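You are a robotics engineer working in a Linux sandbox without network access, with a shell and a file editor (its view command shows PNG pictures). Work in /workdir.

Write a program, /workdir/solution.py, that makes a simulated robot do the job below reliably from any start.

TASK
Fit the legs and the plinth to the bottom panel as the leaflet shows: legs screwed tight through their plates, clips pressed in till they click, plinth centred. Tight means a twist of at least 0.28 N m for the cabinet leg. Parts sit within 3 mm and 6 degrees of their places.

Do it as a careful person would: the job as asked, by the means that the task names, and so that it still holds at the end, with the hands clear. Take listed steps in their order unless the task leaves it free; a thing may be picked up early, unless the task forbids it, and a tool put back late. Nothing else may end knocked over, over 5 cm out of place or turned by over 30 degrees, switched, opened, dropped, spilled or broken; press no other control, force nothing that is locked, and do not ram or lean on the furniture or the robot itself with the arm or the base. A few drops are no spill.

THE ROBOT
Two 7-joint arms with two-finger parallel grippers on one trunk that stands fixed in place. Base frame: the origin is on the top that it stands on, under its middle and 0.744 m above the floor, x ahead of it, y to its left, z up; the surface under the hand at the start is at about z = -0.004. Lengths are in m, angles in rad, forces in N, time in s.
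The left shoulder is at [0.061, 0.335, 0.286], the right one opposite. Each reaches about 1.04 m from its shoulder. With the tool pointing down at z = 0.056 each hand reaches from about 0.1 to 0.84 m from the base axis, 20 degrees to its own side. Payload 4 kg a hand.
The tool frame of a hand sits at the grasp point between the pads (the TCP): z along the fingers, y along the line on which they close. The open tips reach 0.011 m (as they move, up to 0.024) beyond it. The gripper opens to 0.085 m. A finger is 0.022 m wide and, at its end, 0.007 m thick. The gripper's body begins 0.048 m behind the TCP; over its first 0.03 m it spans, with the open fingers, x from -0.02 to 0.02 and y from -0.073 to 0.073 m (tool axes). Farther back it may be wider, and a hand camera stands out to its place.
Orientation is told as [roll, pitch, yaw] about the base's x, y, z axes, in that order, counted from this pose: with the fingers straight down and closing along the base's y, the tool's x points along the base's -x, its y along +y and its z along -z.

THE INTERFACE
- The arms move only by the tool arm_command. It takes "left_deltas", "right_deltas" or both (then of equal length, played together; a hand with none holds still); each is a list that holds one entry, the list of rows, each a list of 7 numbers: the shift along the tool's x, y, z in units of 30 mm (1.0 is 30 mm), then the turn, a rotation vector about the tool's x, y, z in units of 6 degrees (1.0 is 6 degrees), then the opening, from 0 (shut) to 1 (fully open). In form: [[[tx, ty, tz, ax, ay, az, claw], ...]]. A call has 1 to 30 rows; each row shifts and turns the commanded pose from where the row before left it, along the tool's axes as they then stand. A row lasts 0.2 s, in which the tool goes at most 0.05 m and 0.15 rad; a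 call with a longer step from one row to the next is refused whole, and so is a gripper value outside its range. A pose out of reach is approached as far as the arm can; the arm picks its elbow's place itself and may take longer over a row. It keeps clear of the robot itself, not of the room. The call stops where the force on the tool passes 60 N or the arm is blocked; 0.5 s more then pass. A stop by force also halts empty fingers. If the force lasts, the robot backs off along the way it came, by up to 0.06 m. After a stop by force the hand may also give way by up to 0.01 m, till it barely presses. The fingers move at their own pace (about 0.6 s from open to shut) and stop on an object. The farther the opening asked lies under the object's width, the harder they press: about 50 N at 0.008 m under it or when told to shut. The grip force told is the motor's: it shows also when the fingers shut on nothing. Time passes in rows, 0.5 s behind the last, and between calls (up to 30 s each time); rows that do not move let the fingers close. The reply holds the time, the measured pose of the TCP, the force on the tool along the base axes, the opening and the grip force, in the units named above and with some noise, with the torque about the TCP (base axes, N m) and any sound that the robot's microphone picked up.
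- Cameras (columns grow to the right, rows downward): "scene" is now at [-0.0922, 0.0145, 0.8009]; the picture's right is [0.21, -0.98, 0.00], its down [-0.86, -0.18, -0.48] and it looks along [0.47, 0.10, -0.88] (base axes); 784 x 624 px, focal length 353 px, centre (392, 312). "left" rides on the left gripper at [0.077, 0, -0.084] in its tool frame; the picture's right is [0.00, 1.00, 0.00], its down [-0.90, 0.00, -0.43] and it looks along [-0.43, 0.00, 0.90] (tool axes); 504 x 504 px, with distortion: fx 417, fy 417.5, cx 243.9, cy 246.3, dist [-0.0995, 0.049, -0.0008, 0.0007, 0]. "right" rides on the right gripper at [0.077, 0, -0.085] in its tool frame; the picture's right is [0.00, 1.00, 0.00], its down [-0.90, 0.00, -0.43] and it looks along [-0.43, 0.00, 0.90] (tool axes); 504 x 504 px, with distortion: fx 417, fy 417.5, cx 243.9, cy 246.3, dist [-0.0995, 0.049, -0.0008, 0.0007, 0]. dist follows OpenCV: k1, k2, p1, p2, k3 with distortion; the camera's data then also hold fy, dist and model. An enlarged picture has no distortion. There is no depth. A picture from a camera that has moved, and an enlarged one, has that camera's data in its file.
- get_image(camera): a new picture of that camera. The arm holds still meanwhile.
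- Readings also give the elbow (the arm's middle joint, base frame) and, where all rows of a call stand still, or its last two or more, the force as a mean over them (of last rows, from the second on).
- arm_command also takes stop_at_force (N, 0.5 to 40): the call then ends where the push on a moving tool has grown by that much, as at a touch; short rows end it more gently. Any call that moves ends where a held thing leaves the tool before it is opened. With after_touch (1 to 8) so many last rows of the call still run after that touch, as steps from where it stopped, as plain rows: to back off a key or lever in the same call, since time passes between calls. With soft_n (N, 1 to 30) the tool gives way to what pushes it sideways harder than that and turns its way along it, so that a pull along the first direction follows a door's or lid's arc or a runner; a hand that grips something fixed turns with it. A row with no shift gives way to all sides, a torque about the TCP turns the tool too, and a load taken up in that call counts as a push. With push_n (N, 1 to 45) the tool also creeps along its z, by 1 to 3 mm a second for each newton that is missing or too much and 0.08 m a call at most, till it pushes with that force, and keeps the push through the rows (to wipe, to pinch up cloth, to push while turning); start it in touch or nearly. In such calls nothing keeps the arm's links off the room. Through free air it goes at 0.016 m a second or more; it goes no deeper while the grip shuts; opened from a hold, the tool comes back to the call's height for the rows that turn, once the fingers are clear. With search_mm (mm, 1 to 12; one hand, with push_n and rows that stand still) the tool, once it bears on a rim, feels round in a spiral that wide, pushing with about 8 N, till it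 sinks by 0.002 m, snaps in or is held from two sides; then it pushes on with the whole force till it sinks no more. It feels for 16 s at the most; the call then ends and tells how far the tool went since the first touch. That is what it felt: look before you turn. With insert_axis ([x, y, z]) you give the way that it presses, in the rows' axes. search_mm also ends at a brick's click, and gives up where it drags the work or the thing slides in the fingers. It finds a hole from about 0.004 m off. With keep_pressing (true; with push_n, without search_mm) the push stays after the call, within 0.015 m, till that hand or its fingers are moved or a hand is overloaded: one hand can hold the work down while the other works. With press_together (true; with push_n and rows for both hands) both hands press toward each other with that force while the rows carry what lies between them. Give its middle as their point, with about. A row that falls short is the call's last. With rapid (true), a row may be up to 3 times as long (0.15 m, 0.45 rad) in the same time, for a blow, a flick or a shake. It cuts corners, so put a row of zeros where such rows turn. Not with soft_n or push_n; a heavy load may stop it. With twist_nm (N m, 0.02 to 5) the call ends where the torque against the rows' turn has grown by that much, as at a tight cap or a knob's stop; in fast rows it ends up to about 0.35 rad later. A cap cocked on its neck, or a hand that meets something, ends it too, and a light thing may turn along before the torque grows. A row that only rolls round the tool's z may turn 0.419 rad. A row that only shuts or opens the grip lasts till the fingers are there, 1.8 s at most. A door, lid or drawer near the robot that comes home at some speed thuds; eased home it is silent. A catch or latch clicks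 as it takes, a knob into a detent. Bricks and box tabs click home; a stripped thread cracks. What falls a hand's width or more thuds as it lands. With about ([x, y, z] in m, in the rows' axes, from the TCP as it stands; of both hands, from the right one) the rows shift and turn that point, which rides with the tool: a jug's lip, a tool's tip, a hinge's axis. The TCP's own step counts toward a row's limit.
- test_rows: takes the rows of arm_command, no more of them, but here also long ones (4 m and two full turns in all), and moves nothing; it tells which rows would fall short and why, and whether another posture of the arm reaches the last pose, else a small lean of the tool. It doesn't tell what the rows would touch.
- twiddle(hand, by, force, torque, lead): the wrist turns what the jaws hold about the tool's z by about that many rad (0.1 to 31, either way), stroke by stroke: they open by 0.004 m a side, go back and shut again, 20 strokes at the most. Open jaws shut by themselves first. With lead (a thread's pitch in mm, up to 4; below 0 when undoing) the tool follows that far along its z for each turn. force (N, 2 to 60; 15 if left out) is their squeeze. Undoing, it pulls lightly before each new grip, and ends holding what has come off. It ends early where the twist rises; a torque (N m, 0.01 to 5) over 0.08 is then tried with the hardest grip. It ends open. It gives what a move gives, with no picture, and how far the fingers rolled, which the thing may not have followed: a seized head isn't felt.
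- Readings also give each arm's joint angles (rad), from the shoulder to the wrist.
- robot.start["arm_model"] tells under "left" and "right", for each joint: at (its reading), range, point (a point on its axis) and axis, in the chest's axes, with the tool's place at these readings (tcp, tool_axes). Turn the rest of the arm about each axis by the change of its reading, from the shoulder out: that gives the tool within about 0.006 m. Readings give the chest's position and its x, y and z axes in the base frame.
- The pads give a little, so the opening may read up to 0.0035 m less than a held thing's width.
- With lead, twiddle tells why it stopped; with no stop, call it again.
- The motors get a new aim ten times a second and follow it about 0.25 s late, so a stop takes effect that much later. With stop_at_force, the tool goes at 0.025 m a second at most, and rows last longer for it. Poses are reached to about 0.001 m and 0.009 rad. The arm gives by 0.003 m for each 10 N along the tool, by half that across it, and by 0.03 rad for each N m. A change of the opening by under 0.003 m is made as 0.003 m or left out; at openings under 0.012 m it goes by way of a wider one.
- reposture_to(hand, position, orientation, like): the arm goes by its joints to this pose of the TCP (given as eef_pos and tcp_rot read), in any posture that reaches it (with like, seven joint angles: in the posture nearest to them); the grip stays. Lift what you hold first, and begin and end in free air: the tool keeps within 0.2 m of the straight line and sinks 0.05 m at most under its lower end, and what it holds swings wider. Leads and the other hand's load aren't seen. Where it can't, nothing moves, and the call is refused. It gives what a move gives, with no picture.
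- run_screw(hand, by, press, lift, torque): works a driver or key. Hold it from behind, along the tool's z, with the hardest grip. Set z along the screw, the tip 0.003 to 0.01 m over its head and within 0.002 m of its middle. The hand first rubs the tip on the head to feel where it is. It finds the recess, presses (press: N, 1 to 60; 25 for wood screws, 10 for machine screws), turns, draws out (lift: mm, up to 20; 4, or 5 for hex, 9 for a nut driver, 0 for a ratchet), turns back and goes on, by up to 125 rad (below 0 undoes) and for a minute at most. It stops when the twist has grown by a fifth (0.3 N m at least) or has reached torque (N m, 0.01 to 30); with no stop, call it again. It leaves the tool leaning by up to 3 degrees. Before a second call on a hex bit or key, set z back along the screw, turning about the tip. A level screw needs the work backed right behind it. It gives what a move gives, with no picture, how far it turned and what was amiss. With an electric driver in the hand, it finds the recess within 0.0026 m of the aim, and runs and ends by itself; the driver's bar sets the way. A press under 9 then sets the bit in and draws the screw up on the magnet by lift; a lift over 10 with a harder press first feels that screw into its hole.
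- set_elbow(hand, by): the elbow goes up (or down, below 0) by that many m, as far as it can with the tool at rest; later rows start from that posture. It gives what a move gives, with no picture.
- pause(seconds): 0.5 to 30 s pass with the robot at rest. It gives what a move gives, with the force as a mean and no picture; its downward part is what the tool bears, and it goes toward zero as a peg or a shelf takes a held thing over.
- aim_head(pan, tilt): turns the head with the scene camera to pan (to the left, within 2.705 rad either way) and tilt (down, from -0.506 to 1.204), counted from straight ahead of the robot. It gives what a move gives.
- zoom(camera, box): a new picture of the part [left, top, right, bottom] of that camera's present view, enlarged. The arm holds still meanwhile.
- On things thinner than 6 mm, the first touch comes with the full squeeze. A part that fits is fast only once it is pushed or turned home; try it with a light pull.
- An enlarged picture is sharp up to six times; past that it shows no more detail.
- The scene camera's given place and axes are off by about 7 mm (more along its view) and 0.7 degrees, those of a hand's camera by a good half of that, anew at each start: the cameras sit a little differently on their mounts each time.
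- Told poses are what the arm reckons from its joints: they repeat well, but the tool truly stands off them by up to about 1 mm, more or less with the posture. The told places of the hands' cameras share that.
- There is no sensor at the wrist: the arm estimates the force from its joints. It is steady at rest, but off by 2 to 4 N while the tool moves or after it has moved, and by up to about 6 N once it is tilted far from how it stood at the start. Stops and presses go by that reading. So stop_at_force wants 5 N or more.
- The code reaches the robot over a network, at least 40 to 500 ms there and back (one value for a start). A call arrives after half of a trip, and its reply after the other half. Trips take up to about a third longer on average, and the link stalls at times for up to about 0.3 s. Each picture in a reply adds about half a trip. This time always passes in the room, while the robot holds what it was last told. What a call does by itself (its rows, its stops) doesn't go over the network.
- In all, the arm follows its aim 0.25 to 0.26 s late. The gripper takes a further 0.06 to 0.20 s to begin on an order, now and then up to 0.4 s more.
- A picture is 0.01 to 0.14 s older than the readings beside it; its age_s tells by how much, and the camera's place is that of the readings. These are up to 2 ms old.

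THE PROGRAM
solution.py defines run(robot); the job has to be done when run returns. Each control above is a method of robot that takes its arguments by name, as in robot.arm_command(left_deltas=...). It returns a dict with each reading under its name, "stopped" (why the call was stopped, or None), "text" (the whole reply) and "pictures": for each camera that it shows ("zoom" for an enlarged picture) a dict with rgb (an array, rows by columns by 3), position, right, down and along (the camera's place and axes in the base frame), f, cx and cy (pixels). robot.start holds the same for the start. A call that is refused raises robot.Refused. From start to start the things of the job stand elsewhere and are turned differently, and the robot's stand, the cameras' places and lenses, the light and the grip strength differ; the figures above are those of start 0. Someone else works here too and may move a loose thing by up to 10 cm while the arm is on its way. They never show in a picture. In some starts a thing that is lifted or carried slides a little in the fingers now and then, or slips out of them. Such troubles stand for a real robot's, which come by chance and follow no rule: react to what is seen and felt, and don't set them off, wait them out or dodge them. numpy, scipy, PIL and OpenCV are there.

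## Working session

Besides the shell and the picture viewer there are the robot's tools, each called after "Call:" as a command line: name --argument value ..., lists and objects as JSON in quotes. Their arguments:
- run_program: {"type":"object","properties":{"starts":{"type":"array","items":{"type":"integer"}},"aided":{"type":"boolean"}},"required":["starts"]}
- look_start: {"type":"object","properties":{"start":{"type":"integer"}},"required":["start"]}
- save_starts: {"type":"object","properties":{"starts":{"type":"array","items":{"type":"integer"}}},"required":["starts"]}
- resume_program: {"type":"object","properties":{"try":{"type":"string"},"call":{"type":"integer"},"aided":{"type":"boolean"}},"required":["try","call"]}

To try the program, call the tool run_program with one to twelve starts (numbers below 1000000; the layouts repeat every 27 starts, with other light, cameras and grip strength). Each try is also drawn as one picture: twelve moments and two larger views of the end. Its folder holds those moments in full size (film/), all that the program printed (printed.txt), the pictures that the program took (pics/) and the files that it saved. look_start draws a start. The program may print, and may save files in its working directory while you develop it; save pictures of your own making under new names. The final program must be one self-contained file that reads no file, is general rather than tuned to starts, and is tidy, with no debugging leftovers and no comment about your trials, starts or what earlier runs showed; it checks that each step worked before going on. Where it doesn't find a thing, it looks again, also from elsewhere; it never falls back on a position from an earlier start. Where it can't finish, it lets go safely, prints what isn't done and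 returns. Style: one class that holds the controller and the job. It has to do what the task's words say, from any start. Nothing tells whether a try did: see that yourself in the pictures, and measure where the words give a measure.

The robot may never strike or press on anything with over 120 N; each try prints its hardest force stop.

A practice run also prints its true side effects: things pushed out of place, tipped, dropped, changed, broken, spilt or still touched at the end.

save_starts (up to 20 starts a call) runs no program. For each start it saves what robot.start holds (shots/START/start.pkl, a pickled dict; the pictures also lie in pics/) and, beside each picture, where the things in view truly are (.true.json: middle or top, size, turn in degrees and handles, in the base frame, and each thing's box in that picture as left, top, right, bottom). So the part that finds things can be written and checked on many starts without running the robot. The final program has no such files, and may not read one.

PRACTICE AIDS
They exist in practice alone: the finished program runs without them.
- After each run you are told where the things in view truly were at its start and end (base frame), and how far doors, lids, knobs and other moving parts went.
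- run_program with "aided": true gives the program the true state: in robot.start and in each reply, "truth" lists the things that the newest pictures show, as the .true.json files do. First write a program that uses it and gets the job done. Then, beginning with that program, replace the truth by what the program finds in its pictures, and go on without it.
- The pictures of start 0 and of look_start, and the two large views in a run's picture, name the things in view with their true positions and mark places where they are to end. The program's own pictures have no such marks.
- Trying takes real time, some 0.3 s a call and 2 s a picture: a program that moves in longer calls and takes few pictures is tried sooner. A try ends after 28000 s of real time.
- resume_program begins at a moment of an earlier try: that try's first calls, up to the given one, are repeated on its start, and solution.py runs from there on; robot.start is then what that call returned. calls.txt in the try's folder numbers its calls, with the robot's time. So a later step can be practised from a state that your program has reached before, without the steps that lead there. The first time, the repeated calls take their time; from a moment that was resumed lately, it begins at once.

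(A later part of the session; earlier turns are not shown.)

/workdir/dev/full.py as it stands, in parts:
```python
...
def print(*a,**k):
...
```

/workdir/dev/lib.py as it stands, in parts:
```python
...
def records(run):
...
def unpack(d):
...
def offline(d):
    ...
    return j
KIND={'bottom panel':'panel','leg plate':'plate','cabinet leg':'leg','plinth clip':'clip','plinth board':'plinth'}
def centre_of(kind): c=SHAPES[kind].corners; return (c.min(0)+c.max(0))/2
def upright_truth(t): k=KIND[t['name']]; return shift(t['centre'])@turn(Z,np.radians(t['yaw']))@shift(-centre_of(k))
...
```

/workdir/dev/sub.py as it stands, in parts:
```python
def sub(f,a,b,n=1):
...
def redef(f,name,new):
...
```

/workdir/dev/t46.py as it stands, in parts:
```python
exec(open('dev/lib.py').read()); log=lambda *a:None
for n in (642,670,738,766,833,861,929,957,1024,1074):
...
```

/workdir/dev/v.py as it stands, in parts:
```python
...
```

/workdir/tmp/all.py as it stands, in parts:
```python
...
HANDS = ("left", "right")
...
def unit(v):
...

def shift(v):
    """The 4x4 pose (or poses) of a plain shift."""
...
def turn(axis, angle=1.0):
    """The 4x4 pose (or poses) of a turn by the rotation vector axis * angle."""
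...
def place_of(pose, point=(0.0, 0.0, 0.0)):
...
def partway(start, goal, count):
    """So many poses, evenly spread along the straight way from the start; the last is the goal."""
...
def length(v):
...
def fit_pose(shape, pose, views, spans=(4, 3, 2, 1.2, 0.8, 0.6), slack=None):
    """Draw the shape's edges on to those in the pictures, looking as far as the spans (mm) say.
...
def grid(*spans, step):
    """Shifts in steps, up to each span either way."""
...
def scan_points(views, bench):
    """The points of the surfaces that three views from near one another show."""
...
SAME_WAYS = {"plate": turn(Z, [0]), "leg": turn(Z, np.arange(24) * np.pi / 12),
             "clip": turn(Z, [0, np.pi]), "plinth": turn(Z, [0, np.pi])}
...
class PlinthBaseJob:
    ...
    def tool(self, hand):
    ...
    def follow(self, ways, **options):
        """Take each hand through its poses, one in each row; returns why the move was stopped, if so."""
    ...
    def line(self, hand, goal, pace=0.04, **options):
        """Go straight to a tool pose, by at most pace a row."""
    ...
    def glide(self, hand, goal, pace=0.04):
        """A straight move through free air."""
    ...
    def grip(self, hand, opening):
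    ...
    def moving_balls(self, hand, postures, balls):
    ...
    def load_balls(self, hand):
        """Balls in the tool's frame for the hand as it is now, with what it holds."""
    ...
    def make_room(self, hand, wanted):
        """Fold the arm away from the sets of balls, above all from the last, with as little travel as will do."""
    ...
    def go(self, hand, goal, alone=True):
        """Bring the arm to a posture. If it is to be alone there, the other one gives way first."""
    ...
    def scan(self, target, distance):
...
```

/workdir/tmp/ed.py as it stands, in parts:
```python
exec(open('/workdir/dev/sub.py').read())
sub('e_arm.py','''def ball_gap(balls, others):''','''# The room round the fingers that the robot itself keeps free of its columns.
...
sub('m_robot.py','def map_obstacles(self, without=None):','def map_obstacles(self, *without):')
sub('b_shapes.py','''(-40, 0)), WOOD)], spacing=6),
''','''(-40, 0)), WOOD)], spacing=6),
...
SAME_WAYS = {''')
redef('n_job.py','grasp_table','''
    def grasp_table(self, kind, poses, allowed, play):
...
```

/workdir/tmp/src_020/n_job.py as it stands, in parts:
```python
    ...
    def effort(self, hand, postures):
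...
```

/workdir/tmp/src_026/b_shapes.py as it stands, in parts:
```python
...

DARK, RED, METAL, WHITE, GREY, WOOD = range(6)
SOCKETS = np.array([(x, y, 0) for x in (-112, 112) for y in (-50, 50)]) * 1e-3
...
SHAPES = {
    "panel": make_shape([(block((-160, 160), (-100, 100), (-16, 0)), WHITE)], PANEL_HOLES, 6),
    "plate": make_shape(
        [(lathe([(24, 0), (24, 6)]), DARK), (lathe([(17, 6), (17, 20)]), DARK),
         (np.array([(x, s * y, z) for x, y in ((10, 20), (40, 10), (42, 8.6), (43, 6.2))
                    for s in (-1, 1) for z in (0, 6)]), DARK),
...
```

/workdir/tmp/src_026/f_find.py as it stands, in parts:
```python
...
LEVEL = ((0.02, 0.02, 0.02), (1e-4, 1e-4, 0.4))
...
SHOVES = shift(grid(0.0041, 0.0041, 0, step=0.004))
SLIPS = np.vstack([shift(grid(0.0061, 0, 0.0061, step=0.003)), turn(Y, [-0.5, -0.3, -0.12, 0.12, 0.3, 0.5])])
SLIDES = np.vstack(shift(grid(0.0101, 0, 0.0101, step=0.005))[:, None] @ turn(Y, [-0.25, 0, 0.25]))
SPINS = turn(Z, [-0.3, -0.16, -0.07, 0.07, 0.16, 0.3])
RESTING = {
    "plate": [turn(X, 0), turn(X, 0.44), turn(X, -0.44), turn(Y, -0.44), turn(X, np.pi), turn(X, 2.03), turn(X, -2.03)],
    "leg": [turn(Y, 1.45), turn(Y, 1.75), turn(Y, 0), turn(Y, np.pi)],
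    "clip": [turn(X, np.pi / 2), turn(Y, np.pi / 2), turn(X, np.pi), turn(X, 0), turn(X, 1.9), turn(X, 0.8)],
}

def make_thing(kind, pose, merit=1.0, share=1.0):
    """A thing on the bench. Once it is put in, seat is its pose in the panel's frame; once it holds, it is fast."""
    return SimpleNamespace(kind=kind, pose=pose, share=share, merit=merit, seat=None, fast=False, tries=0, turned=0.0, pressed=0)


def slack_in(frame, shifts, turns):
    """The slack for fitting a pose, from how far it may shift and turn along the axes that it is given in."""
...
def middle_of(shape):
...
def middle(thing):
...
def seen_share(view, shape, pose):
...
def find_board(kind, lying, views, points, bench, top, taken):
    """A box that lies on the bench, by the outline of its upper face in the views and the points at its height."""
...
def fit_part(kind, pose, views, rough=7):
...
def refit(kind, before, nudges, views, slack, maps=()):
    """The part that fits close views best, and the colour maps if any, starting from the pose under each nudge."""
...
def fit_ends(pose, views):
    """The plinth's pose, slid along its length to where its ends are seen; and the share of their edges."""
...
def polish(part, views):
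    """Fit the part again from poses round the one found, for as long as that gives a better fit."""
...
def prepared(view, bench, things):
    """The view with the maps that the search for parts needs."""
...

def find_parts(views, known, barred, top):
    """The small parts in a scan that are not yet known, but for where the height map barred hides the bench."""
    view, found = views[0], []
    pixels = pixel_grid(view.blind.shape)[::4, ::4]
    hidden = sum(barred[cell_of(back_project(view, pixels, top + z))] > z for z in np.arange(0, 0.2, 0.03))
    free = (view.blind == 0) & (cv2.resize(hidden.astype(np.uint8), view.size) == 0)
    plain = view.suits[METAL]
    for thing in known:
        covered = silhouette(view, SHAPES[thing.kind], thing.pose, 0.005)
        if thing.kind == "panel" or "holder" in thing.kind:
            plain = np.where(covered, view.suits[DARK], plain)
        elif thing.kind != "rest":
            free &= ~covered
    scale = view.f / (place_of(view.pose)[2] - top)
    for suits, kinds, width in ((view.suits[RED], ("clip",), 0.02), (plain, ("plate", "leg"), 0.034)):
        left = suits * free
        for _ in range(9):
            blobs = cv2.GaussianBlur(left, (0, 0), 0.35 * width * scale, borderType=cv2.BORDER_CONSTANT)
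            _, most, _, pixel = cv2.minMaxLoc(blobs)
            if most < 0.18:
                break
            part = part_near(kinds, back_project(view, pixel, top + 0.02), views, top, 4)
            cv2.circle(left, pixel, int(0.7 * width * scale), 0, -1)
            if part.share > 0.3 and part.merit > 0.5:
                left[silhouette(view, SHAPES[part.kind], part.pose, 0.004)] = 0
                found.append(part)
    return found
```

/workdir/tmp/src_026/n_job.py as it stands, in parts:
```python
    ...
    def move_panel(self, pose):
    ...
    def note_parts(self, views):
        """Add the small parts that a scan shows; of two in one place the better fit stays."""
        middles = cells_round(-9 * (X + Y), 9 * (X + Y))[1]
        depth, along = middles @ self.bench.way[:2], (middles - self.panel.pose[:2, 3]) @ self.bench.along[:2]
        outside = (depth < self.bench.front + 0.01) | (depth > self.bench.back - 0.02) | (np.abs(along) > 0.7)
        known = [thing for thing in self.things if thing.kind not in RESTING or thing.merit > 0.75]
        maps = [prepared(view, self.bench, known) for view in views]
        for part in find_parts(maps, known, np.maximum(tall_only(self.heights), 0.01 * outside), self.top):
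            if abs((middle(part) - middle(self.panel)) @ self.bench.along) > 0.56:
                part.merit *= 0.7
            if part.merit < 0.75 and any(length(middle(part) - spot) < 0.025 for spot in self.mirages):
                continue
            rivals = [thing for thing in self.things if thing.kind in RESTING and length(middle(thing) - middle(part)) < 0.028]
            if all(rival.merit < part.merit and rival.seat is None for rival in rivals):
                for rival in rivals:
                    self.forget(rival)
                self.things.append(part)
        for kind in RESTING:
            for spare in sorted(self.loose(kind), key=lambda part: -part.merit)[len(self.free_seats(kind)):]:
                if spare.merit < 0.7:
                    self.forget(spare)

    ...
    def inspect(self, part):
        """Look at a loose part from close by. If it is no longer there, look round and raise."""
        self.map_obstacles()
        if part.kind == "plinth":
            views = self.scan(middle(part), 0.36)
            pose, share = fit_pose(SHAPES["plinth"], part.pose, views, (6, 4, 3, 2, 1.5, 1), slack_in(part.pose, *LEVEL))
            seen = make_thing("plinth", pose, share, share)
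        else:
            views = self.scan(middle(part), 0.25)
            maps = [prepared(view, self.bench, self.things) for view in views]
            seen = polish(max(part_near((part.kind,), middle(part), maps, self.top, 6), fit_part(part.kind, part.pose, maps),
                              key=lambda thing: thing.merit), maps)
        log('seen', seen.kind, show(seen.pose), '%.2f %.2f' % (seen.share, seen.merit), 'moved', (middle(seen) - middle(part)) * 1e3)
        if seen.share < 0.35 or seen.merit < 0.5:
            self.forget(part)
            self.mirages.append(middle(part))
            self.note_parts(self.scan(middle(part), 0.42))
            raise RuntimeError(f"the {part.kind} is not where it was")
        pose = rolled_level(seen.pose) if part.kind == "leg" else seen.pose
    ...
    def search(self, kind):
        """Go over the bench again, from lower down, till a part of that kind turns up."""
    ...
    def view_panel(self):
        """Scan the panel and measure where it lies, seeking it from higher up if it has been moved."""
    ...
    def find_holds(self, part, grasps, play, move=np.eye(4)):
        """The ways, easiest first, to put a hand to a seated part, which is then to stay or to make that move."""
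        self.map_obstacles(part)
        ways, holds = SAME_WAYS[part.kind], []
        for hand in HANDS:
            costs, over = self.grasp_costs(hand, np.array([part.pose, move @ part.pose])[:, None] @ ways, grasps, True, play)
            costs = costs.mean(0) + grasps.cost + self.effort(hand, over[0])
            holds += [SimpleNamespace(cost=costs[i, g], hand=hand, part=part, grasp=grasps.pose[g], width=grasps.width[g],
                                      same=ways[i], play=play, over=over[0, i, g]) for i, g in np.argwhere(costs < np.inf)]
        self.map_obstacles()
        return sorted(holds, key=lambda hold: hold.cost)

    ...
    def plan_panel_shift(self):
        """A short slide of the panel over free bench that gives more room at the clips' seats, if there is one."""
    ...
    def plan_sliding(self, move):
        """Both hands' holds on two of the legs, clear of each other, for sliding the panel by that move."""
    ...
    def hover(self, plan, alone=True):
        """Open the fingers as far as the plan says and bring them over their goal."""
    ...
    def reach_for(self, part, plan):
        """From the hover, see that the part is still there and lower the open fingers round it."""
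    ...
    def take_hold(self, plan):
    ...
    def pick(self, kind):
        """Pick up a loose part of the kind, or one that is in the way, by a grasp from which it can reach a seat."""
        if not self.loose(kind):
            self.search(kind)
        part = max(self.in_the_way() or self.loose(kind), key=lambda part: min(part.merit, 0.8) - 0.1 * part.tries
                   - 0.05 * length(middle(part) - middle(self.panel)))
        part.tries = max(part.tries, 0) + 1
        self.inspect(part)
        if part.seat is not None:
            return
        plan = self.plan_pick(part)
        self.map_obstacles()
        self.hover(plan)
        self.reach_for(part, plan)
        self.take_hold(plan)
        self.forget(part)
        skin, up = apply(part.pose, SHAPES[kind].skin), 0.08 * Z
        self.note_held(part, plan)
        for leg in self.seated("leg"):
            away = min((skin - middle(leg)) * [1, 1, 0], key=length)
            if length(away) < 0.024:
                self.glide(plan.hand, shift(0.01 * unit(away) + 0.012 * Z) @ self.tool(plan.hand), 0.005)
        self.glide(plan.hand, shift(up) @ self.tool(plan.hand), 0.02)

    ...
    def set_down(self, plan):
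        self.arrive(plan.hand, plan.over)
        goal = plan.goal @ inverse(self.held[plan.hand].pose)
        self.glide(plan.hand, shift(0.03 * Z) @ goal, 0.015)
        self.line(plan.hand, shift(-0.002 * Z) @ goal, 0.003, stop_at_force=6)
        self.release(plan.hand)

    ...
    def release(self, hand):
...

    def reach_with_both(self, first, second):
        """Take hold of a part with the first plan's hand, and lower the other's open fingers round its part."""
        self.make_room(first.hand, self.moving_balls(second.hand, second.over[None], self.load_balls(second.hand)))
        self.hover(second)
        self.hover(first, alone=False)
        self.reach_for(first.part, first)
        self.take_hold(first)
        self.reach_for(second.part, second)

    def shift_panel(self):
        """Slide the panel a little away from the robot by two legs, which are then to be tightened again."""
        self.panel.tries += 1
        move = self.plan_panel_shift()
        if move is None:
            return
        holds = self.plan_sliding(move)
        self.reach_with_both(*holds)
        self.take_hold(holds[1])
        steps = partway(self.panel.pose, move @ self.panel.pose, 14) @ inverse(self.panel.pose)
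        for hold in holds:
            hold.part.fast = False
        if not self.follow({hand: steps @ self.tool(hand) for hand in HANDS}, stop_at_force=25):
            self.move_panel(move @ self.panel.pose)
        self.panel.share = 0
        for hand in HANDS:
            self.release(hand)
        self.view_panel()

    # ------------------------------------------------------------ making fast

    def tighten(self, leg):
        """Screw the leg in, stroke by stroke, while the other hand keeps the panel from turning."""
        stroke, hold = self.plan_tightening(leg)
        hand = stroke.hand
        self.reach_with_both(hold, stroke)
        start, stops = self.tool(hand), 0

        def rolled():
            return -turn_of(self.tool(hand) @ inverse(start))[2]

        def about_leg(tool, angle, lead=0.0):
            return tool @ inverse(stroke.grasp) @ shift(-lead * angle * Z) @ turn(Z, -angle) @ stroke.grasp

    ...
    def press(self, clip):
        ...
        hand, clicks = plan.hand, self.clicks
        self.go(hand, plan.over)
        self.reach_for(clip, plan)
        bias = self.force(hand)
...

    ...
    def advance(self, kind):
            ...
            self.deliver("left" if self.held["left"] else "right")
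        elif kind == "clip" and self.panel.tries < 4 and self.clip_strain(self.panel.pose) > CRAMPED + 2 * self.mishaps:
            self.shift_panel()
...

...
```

```bash
cd /workdir && export OMP_NUM_THREADS=1; grep -h "#715 \|#72[12] " runs/026_start44/trace.txt | cut -c40-260;  grep -h "#792 \|#800 " runs/026_start48/trace.txt | cut -c40-260; python3 dev/v.py 026_start45 82 85 86 87 223 226; cp tmp/a.png tmp/b.png; python3 dev/v.py 026_start44 187 188 192
```

```text
arm_comma r p [0.2479, -0.0903, 0.0459] F [0.8, -1.2, 2.5] T [-0.02, 0.17, 0.06] w 0.0186 75.5 {'stop_at_force': 7} STOP stopped in row 10 (right hand): the force on the tool changed by as much as was asked; the commanded
arm_comma r p [0.2487, -0.0906, 0.0459] F [0.5, -2.7, 45.7] T [-0.1, 0.81, 0.07] w 0.0186 75.6   
arm_comma r p [0.2488, -0.0907, 0.0459] F [-1.3, -0.3, 53.1] T [-0.09, 0.97, 0.02] w 0.0186 76.1   
arm_comma l p [0.2652, 0.62, 0.0402] F [3.7, -3.6, 3.5] T [0.3, 0.16, 0.51] w 0.0343 81.3 {'stop_at_force': 7} STOP stopped in row 11 (left hand): the force on the tool changed by as much as was asked; the commanded pose 
arm_comma l p [0.2643, 0.62, 0.0382] F [0.0, -1.7, 51.3] T [-0.24, -0.35, 0.48] w 0.0343 81.3   
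```

View /workdir/tmp/b.png

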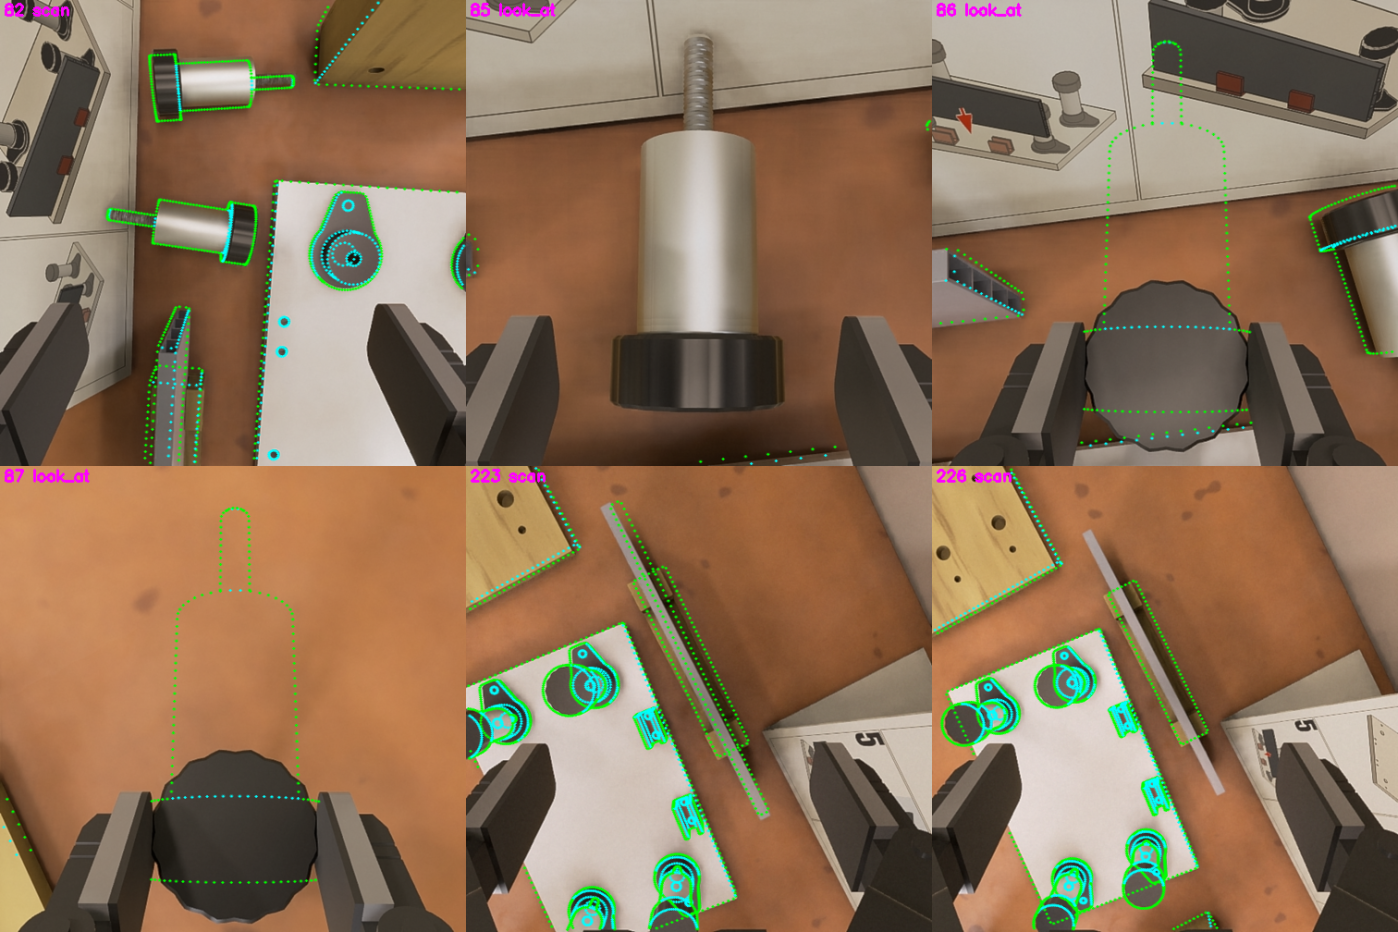

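View /workdir/tmp/a.png

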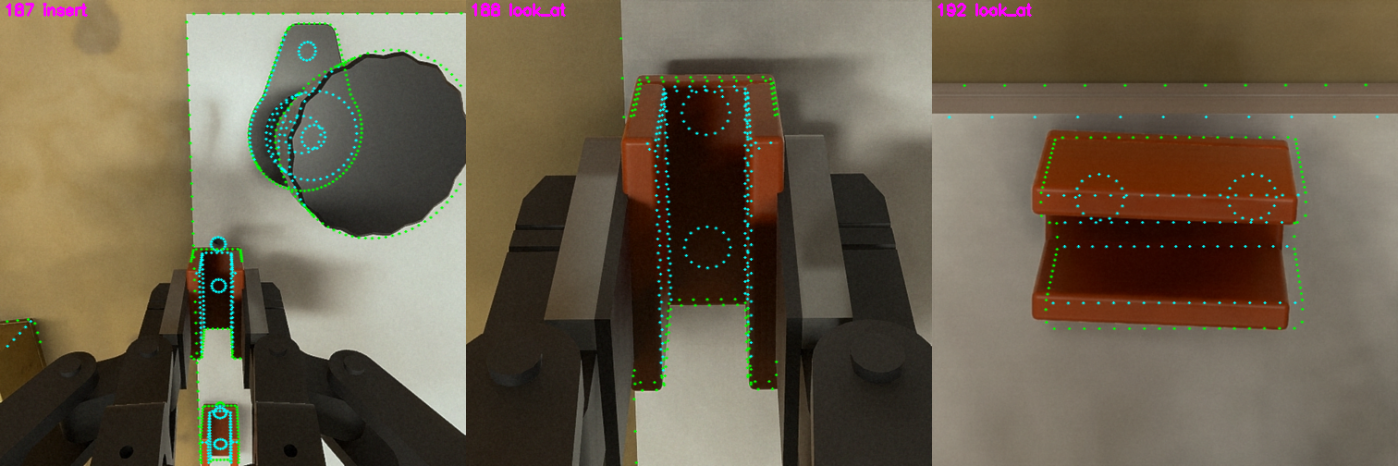

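```bash
cd /workdir && export OMP_NUM_THREADS=1; cat dev/res.py; python3 - <<'E'
exec(open('dev/sub.py').read())
sub('n_job.py','''        self.go(hand, plan.over)
        self.reach_for(clip, plan)''','''        self.hover(plan)
        self.reach_for(clip, plan)''')
sub('n_job.py','''        self.glide(plan.hand, shift(0.03 * Z) @ goal, 0.015)
        self.line(plan.hand, shift(-0.002 * Z) @ goal, 0.003, stop_at_force=6)''','''        if not self.line(plan.hand, shift(0.03 * Z) @ goal, 0.005, stop_at_force=8):
            self.line(plan.hand, shift(-0.002 * Z) @ goal, 0.003, stop_at_force=6)''')
sub('f_find.py','''SLIDES = np.vstack(shift(grid(0.0101, 0, 0.0101, step=0.005))[:, None] @ turn(Y, [-0.25, 0, 0.25]))''',
'''SLIDES = np.vstack([*shift(grid(0.0101, 0, 0.0101, step=0.005))[:, None] @ turn(Y, [-0.25, 0, 0.25]),
                    shift(0.012 * Z) @ turn(Y, np.arange(-1.8, 1.9, 0.15)) @ shift(-0.012 * Z)])''')
# panel shift with slack fingers
redef('n_job.py','reach_with_both','''
    def reach_with_both(self, *plans):
        """Lower each hand's open fingers round a seated part."""
        first, second = plans
        self.make_room(second.hand, self.moving_balls(first.hand, first.over[None], self.load_balls(first.hand)))
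        self.hover(first)
        self.hover(second, alone=False)
        for plan in reversed(plans):
            self.reach_for(plan.part, plan)
''')
redef('n_job.py','shift_panel','''
    def shift_panel(self):
        """Push the panel a little away from the robot by two legs, with slack fingers that cannot undo them."""
        self.panel.tries += 1
        move = self.plan_panel_shift()
        if move is None:
            return
        holds = self.plan_sliding(move)
        self.reach_with_both(*holds)
        ways = {}
        for hold in holds:
            self.grip(hold.hand, hold.width + 0.003)
            start = self.tool(hold.hand)
            ways[hold.hand] = partway(start, shift(0.002 * unit(place_of(move @ start - start))) @ move @ start, 14)
        if not self.follow(ways, stop_at_force=20):
            self.move_panel(move @ self.panel.pose)
        self.panel.share = 0
        for hand in HANDS:
            self.release(hand)
        self.view_panel()
''')
sub('n_job.py','''        self.reach_with_both(hold, stroke)
''','''        self.reach_with_both(stroke, hold)
        self.take_hold(hold)
''')
sub('n_job.py','''            costs = costs.mean(0) + grasps.cost + self.effort(hand, over[0])
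''','''            costs = costs.mean(0) + grasps.cost + self.effort(hand, over[0]) + 12 * aslant
''')
sub('n_job.py','''        ways, holds = SAME_WAYS[part.kind], []
''','''        ways, holds = SAME_WAYS[part.kind], []
        jaws = (part.pose @ ways[:, None] @ grasps.pose)[..., :3, 1]
        aslant = length(np.cross(jaws, unit(place_of(move @ part.pose - part.pose))))
''')
sub('n_job.py','which is then to stay or to make that move."""','which is then to stay or be pushed by that move."""')
sub('n_job.py','self.panel.tries < 4 and','self.panel.tries < 6 and')
# plinth finder
sub('b_shapes.py','DARK, RED, METAL, WHITE, GREY, WOOD = range(6)','DARK, RED, PLAIN, WOOD = range(4)')
for f in ('b_shapes.py','f_find.py'): sub(f,'METAL','PLAIN',0)
sub('b_shapes.py','WHITE','PLAIN'); sub('b_shapes.py','GREY','PLAIN')
sub('f_find.py','''def find_parts(''','''def find_plinth(views, bench, top):
    """The best match for the plinth in a scan: on edge as in its rest, or else fallen on to something."""
    shape, points = SHAPES["plinth"], scan_points(views, bench)
    guess = find_board("plinth", np.eye(4), views, points, bench, top + 0.006, []).pose
    part = refit("plinth", guess, SHOVES, views, LEVEL, views)
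    if part.share < 0.45:
        fallen = [fit_part("plinth", find_board("plinth", turn(X, roll), views, points, bench, top + lift, []).pose, views, 10)
                  for roll, lift in FALLEN]
        part = max(part, *(polish(other, views) for other in sorted(fallen, key=lambda other: -other.merit)[:3]),
                   key=lambda other: other.merit)
    if part.pose[2, 2] < 0:
        part.pose = part.pose @ shift(2 * middle_of(shape)) @ turn(Y, np.pi)
    part.pose = fit_ends(part.pose, views)[0]
    return part


def find_parts(''')
sub('f_find.py','''

def make_thing(''','''FALLEN = [(np.pi / 2, lift) for lift in (0, 0.02, 0.045, 0.07, 0.1)] + [(roll, 0) for roll in (-0.9, -0.5, 0.5, 0.9)]


def make_thing(''')
sub('n_job.py','''        if part.kind == "plinth":
            views = self.scan(middle(part), 0.36)
            pose, share = fit_pose(SHAPES["plinth"], part.pose, views, (6, 4, 3, 2, 1.5, 1), slack_in(part.pose, *LEVEL))
            seen = make_thing("plinth", pose, share, share)
        else:
            views = self.scan(middle(part), 0.25)
            maps = [prepared(view, self.bench, self.things) for view in views]
''','''        views = self.scan(middle(part), 0.38 if part.kind == "plinth" else 0.25)
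        maps = [prepared(view, self.bench, self.things) for view in views]
        if part.kind == "plinth":
            seen = find_plinth(maps, self.bench, self.top)
        else:
''')
sub('n_job.py','''        for kind in RESTING:
            for spare in''','''        if not any(thing and thing.kind == "plinth" for thing in (*self.things, *self.held.values())):
            self.things += [part for part in [find_plinth(maps, self.bench, self.top)] if part.share > 0.35]
        for kind in RESTING:
            for spare in''')
E
cat > dev/t47.py <<'E'
# plinth finder on recorded plinth inspections and on scans without regard
exec(open('dev/lib.py').read()); log=lambda *a:None
import re
runs=[os.path.basename(r) for r in sorted(glob.glob('runs/02[56]_start*'))]
for run in runs[int(sys.argv[1])::2]:
    T=open('runs/%s/trace.txt'%run).read(); i=T.find("> inspect ('plinth'")
    if i<0: continue
    n=int(re.search(r'view (\d+)',T[i:]).group(1)); R=records(run); out=run[9:]
    tr=[x for x in R[n]['truth'] if x['name']=='plinth board'][0]
    ks=[k for k in range(9,40,3) if R[k]['why']=='scan' and not R[k]['parts']][:4]
    for k in [n]+ks:
        j=offline(R[n]); t=time.time(); maps=[prepared(unpack(d),j.bench,j.things) for d in R[k:k+3]]
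        p=find_plinth(maps,j.bench,j.top); e=length(middle(p)-tr['centre'])*1e3
        out+=' | v%.1f %.2f/%.2f e%.0f'%(seen_share(maps[0],SHAPES['plinth'],upright_truth(tr)),p.share,p.merit,e)+(' t%.0f'%(time.time()-t))
    print(out,flush=True)
E
(python3 dev/t47.py 0 > tmp/o1.txt & python3 dev/t47.py 1 > tmp/o2.txt; wait); cat tmp/o1.txt tmp/o2.txt
```

```text
def run(robot):
    run,n=open('/workdir/tmp/resume.txt').read().split()
    j=restore(robot,run,int(n))
    for a,b in dict(mishaps=0,reviewed={'panel','plate','leg'},random=np.random.default_rng(0)).items(): vars(j).setdefault(a,b)
    for p in j.things+[h for h in j.held.values() if h]:
        for a,b in vars(make_thing(p.kind,p.pose)).items(): vars(p).setdefault(a,b)
    j.work(); checkpoint(j,'end'); evaluate(j)
31 | v1.0 0.77/0.99 e1 t1 | v0.9 0.80/1.03 e3 t1 | v0.6 0.55/0.53 e613 t6 | v0.0 0.50/0.68 e375 t7 | v0.0 0.38/0.59 e870 t6
37 | v1.0 0.73/1.11 e0 t1 | v1.0 0.83/1.20 e1 t1 | v0.0 0.65/0.72 e705 t6 | v0.0 0.31/0.51 e620 t7 | v0.2 0.57/0.58 e192 t7
40 | v1.0 0.84/1.20 e2 t1 | v0.9 0.80/1.26 e1 t1 | v0.6 0.50/0.42 e618 t6 | v0.0 0.47/0.70 e398 t6 | v0.0 0.20/0.32 e609 t6
42 | v1.0 0.83/1.21 e2 t1 | v0.9 0.74/1.18 e2 t1 | v0.1 0.46/0.70 e376 t6 | v0.2 0.51/0.44 e635 t6 | v0.0 0.33/0.38 e588 t6
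46 | v1.0 0.73/0.97 e0 t1 | v1.0 0.69/0.96 e3 t1 | v0.0 0.21/0.39 e669 t7 | v0.0 0.57/0.52 e655 t7 | v0.5 0.56/0.61 e211 t6
38 | v1.0 0.79/1.14 e1 t1 | v1.0 0.70/1.10 e1 t1 | v0.0 0.17/0.37 e243 t6 | v0.0 0.54/0.45 e753 t7 | v0.0 0.47/0.41 e704 t6
41 | v1.0 0.81/1.14 e2 t1 | v1.0 0.74/1.15 e1 t1 | v0.2 0.58/0.65 e730 t7 | v0.0 0.72/0.90 e284 t7 | v0.1 0.47/0.71 e369 t7
43 | v1.0 0.71/0.96 e2 t1 | v1.0 0.63/1.00 e3 t1 | v0.0 0.61/0.56 e764 t6 | v0.6 0.49/0.72 e263 t6 | v0.4 0.24/0.18 e222 t6
45 | v1.0 0.77/1.17 e2 t1 | v1.0 0.76/1.19 e2 t1 | v0.0 0.13/0.29 e277 t6 | v0.0 0.54/0.62 e721 t6 | v0.2 0.52/0.38 e639 t6
47 | v1.0 0.77/0.97 e1 t1 | v0.9 0.66/0.74 e2 t1 | v0.6 0.47/0.47 e552 t2 | v0.0 0.36/0.49 e751 t7 | v0.0 0.53/0.76 e315 t7
58 | v1.0 0.78/1.07 e1 t1 | v1.0 0.77/1.20 e2 t1 | v0.4 0.51/0.51 e727 t6 | v0.0 0.47/0.70 e374 t6 | v0.0 0.42/0.40 e744 t7
```

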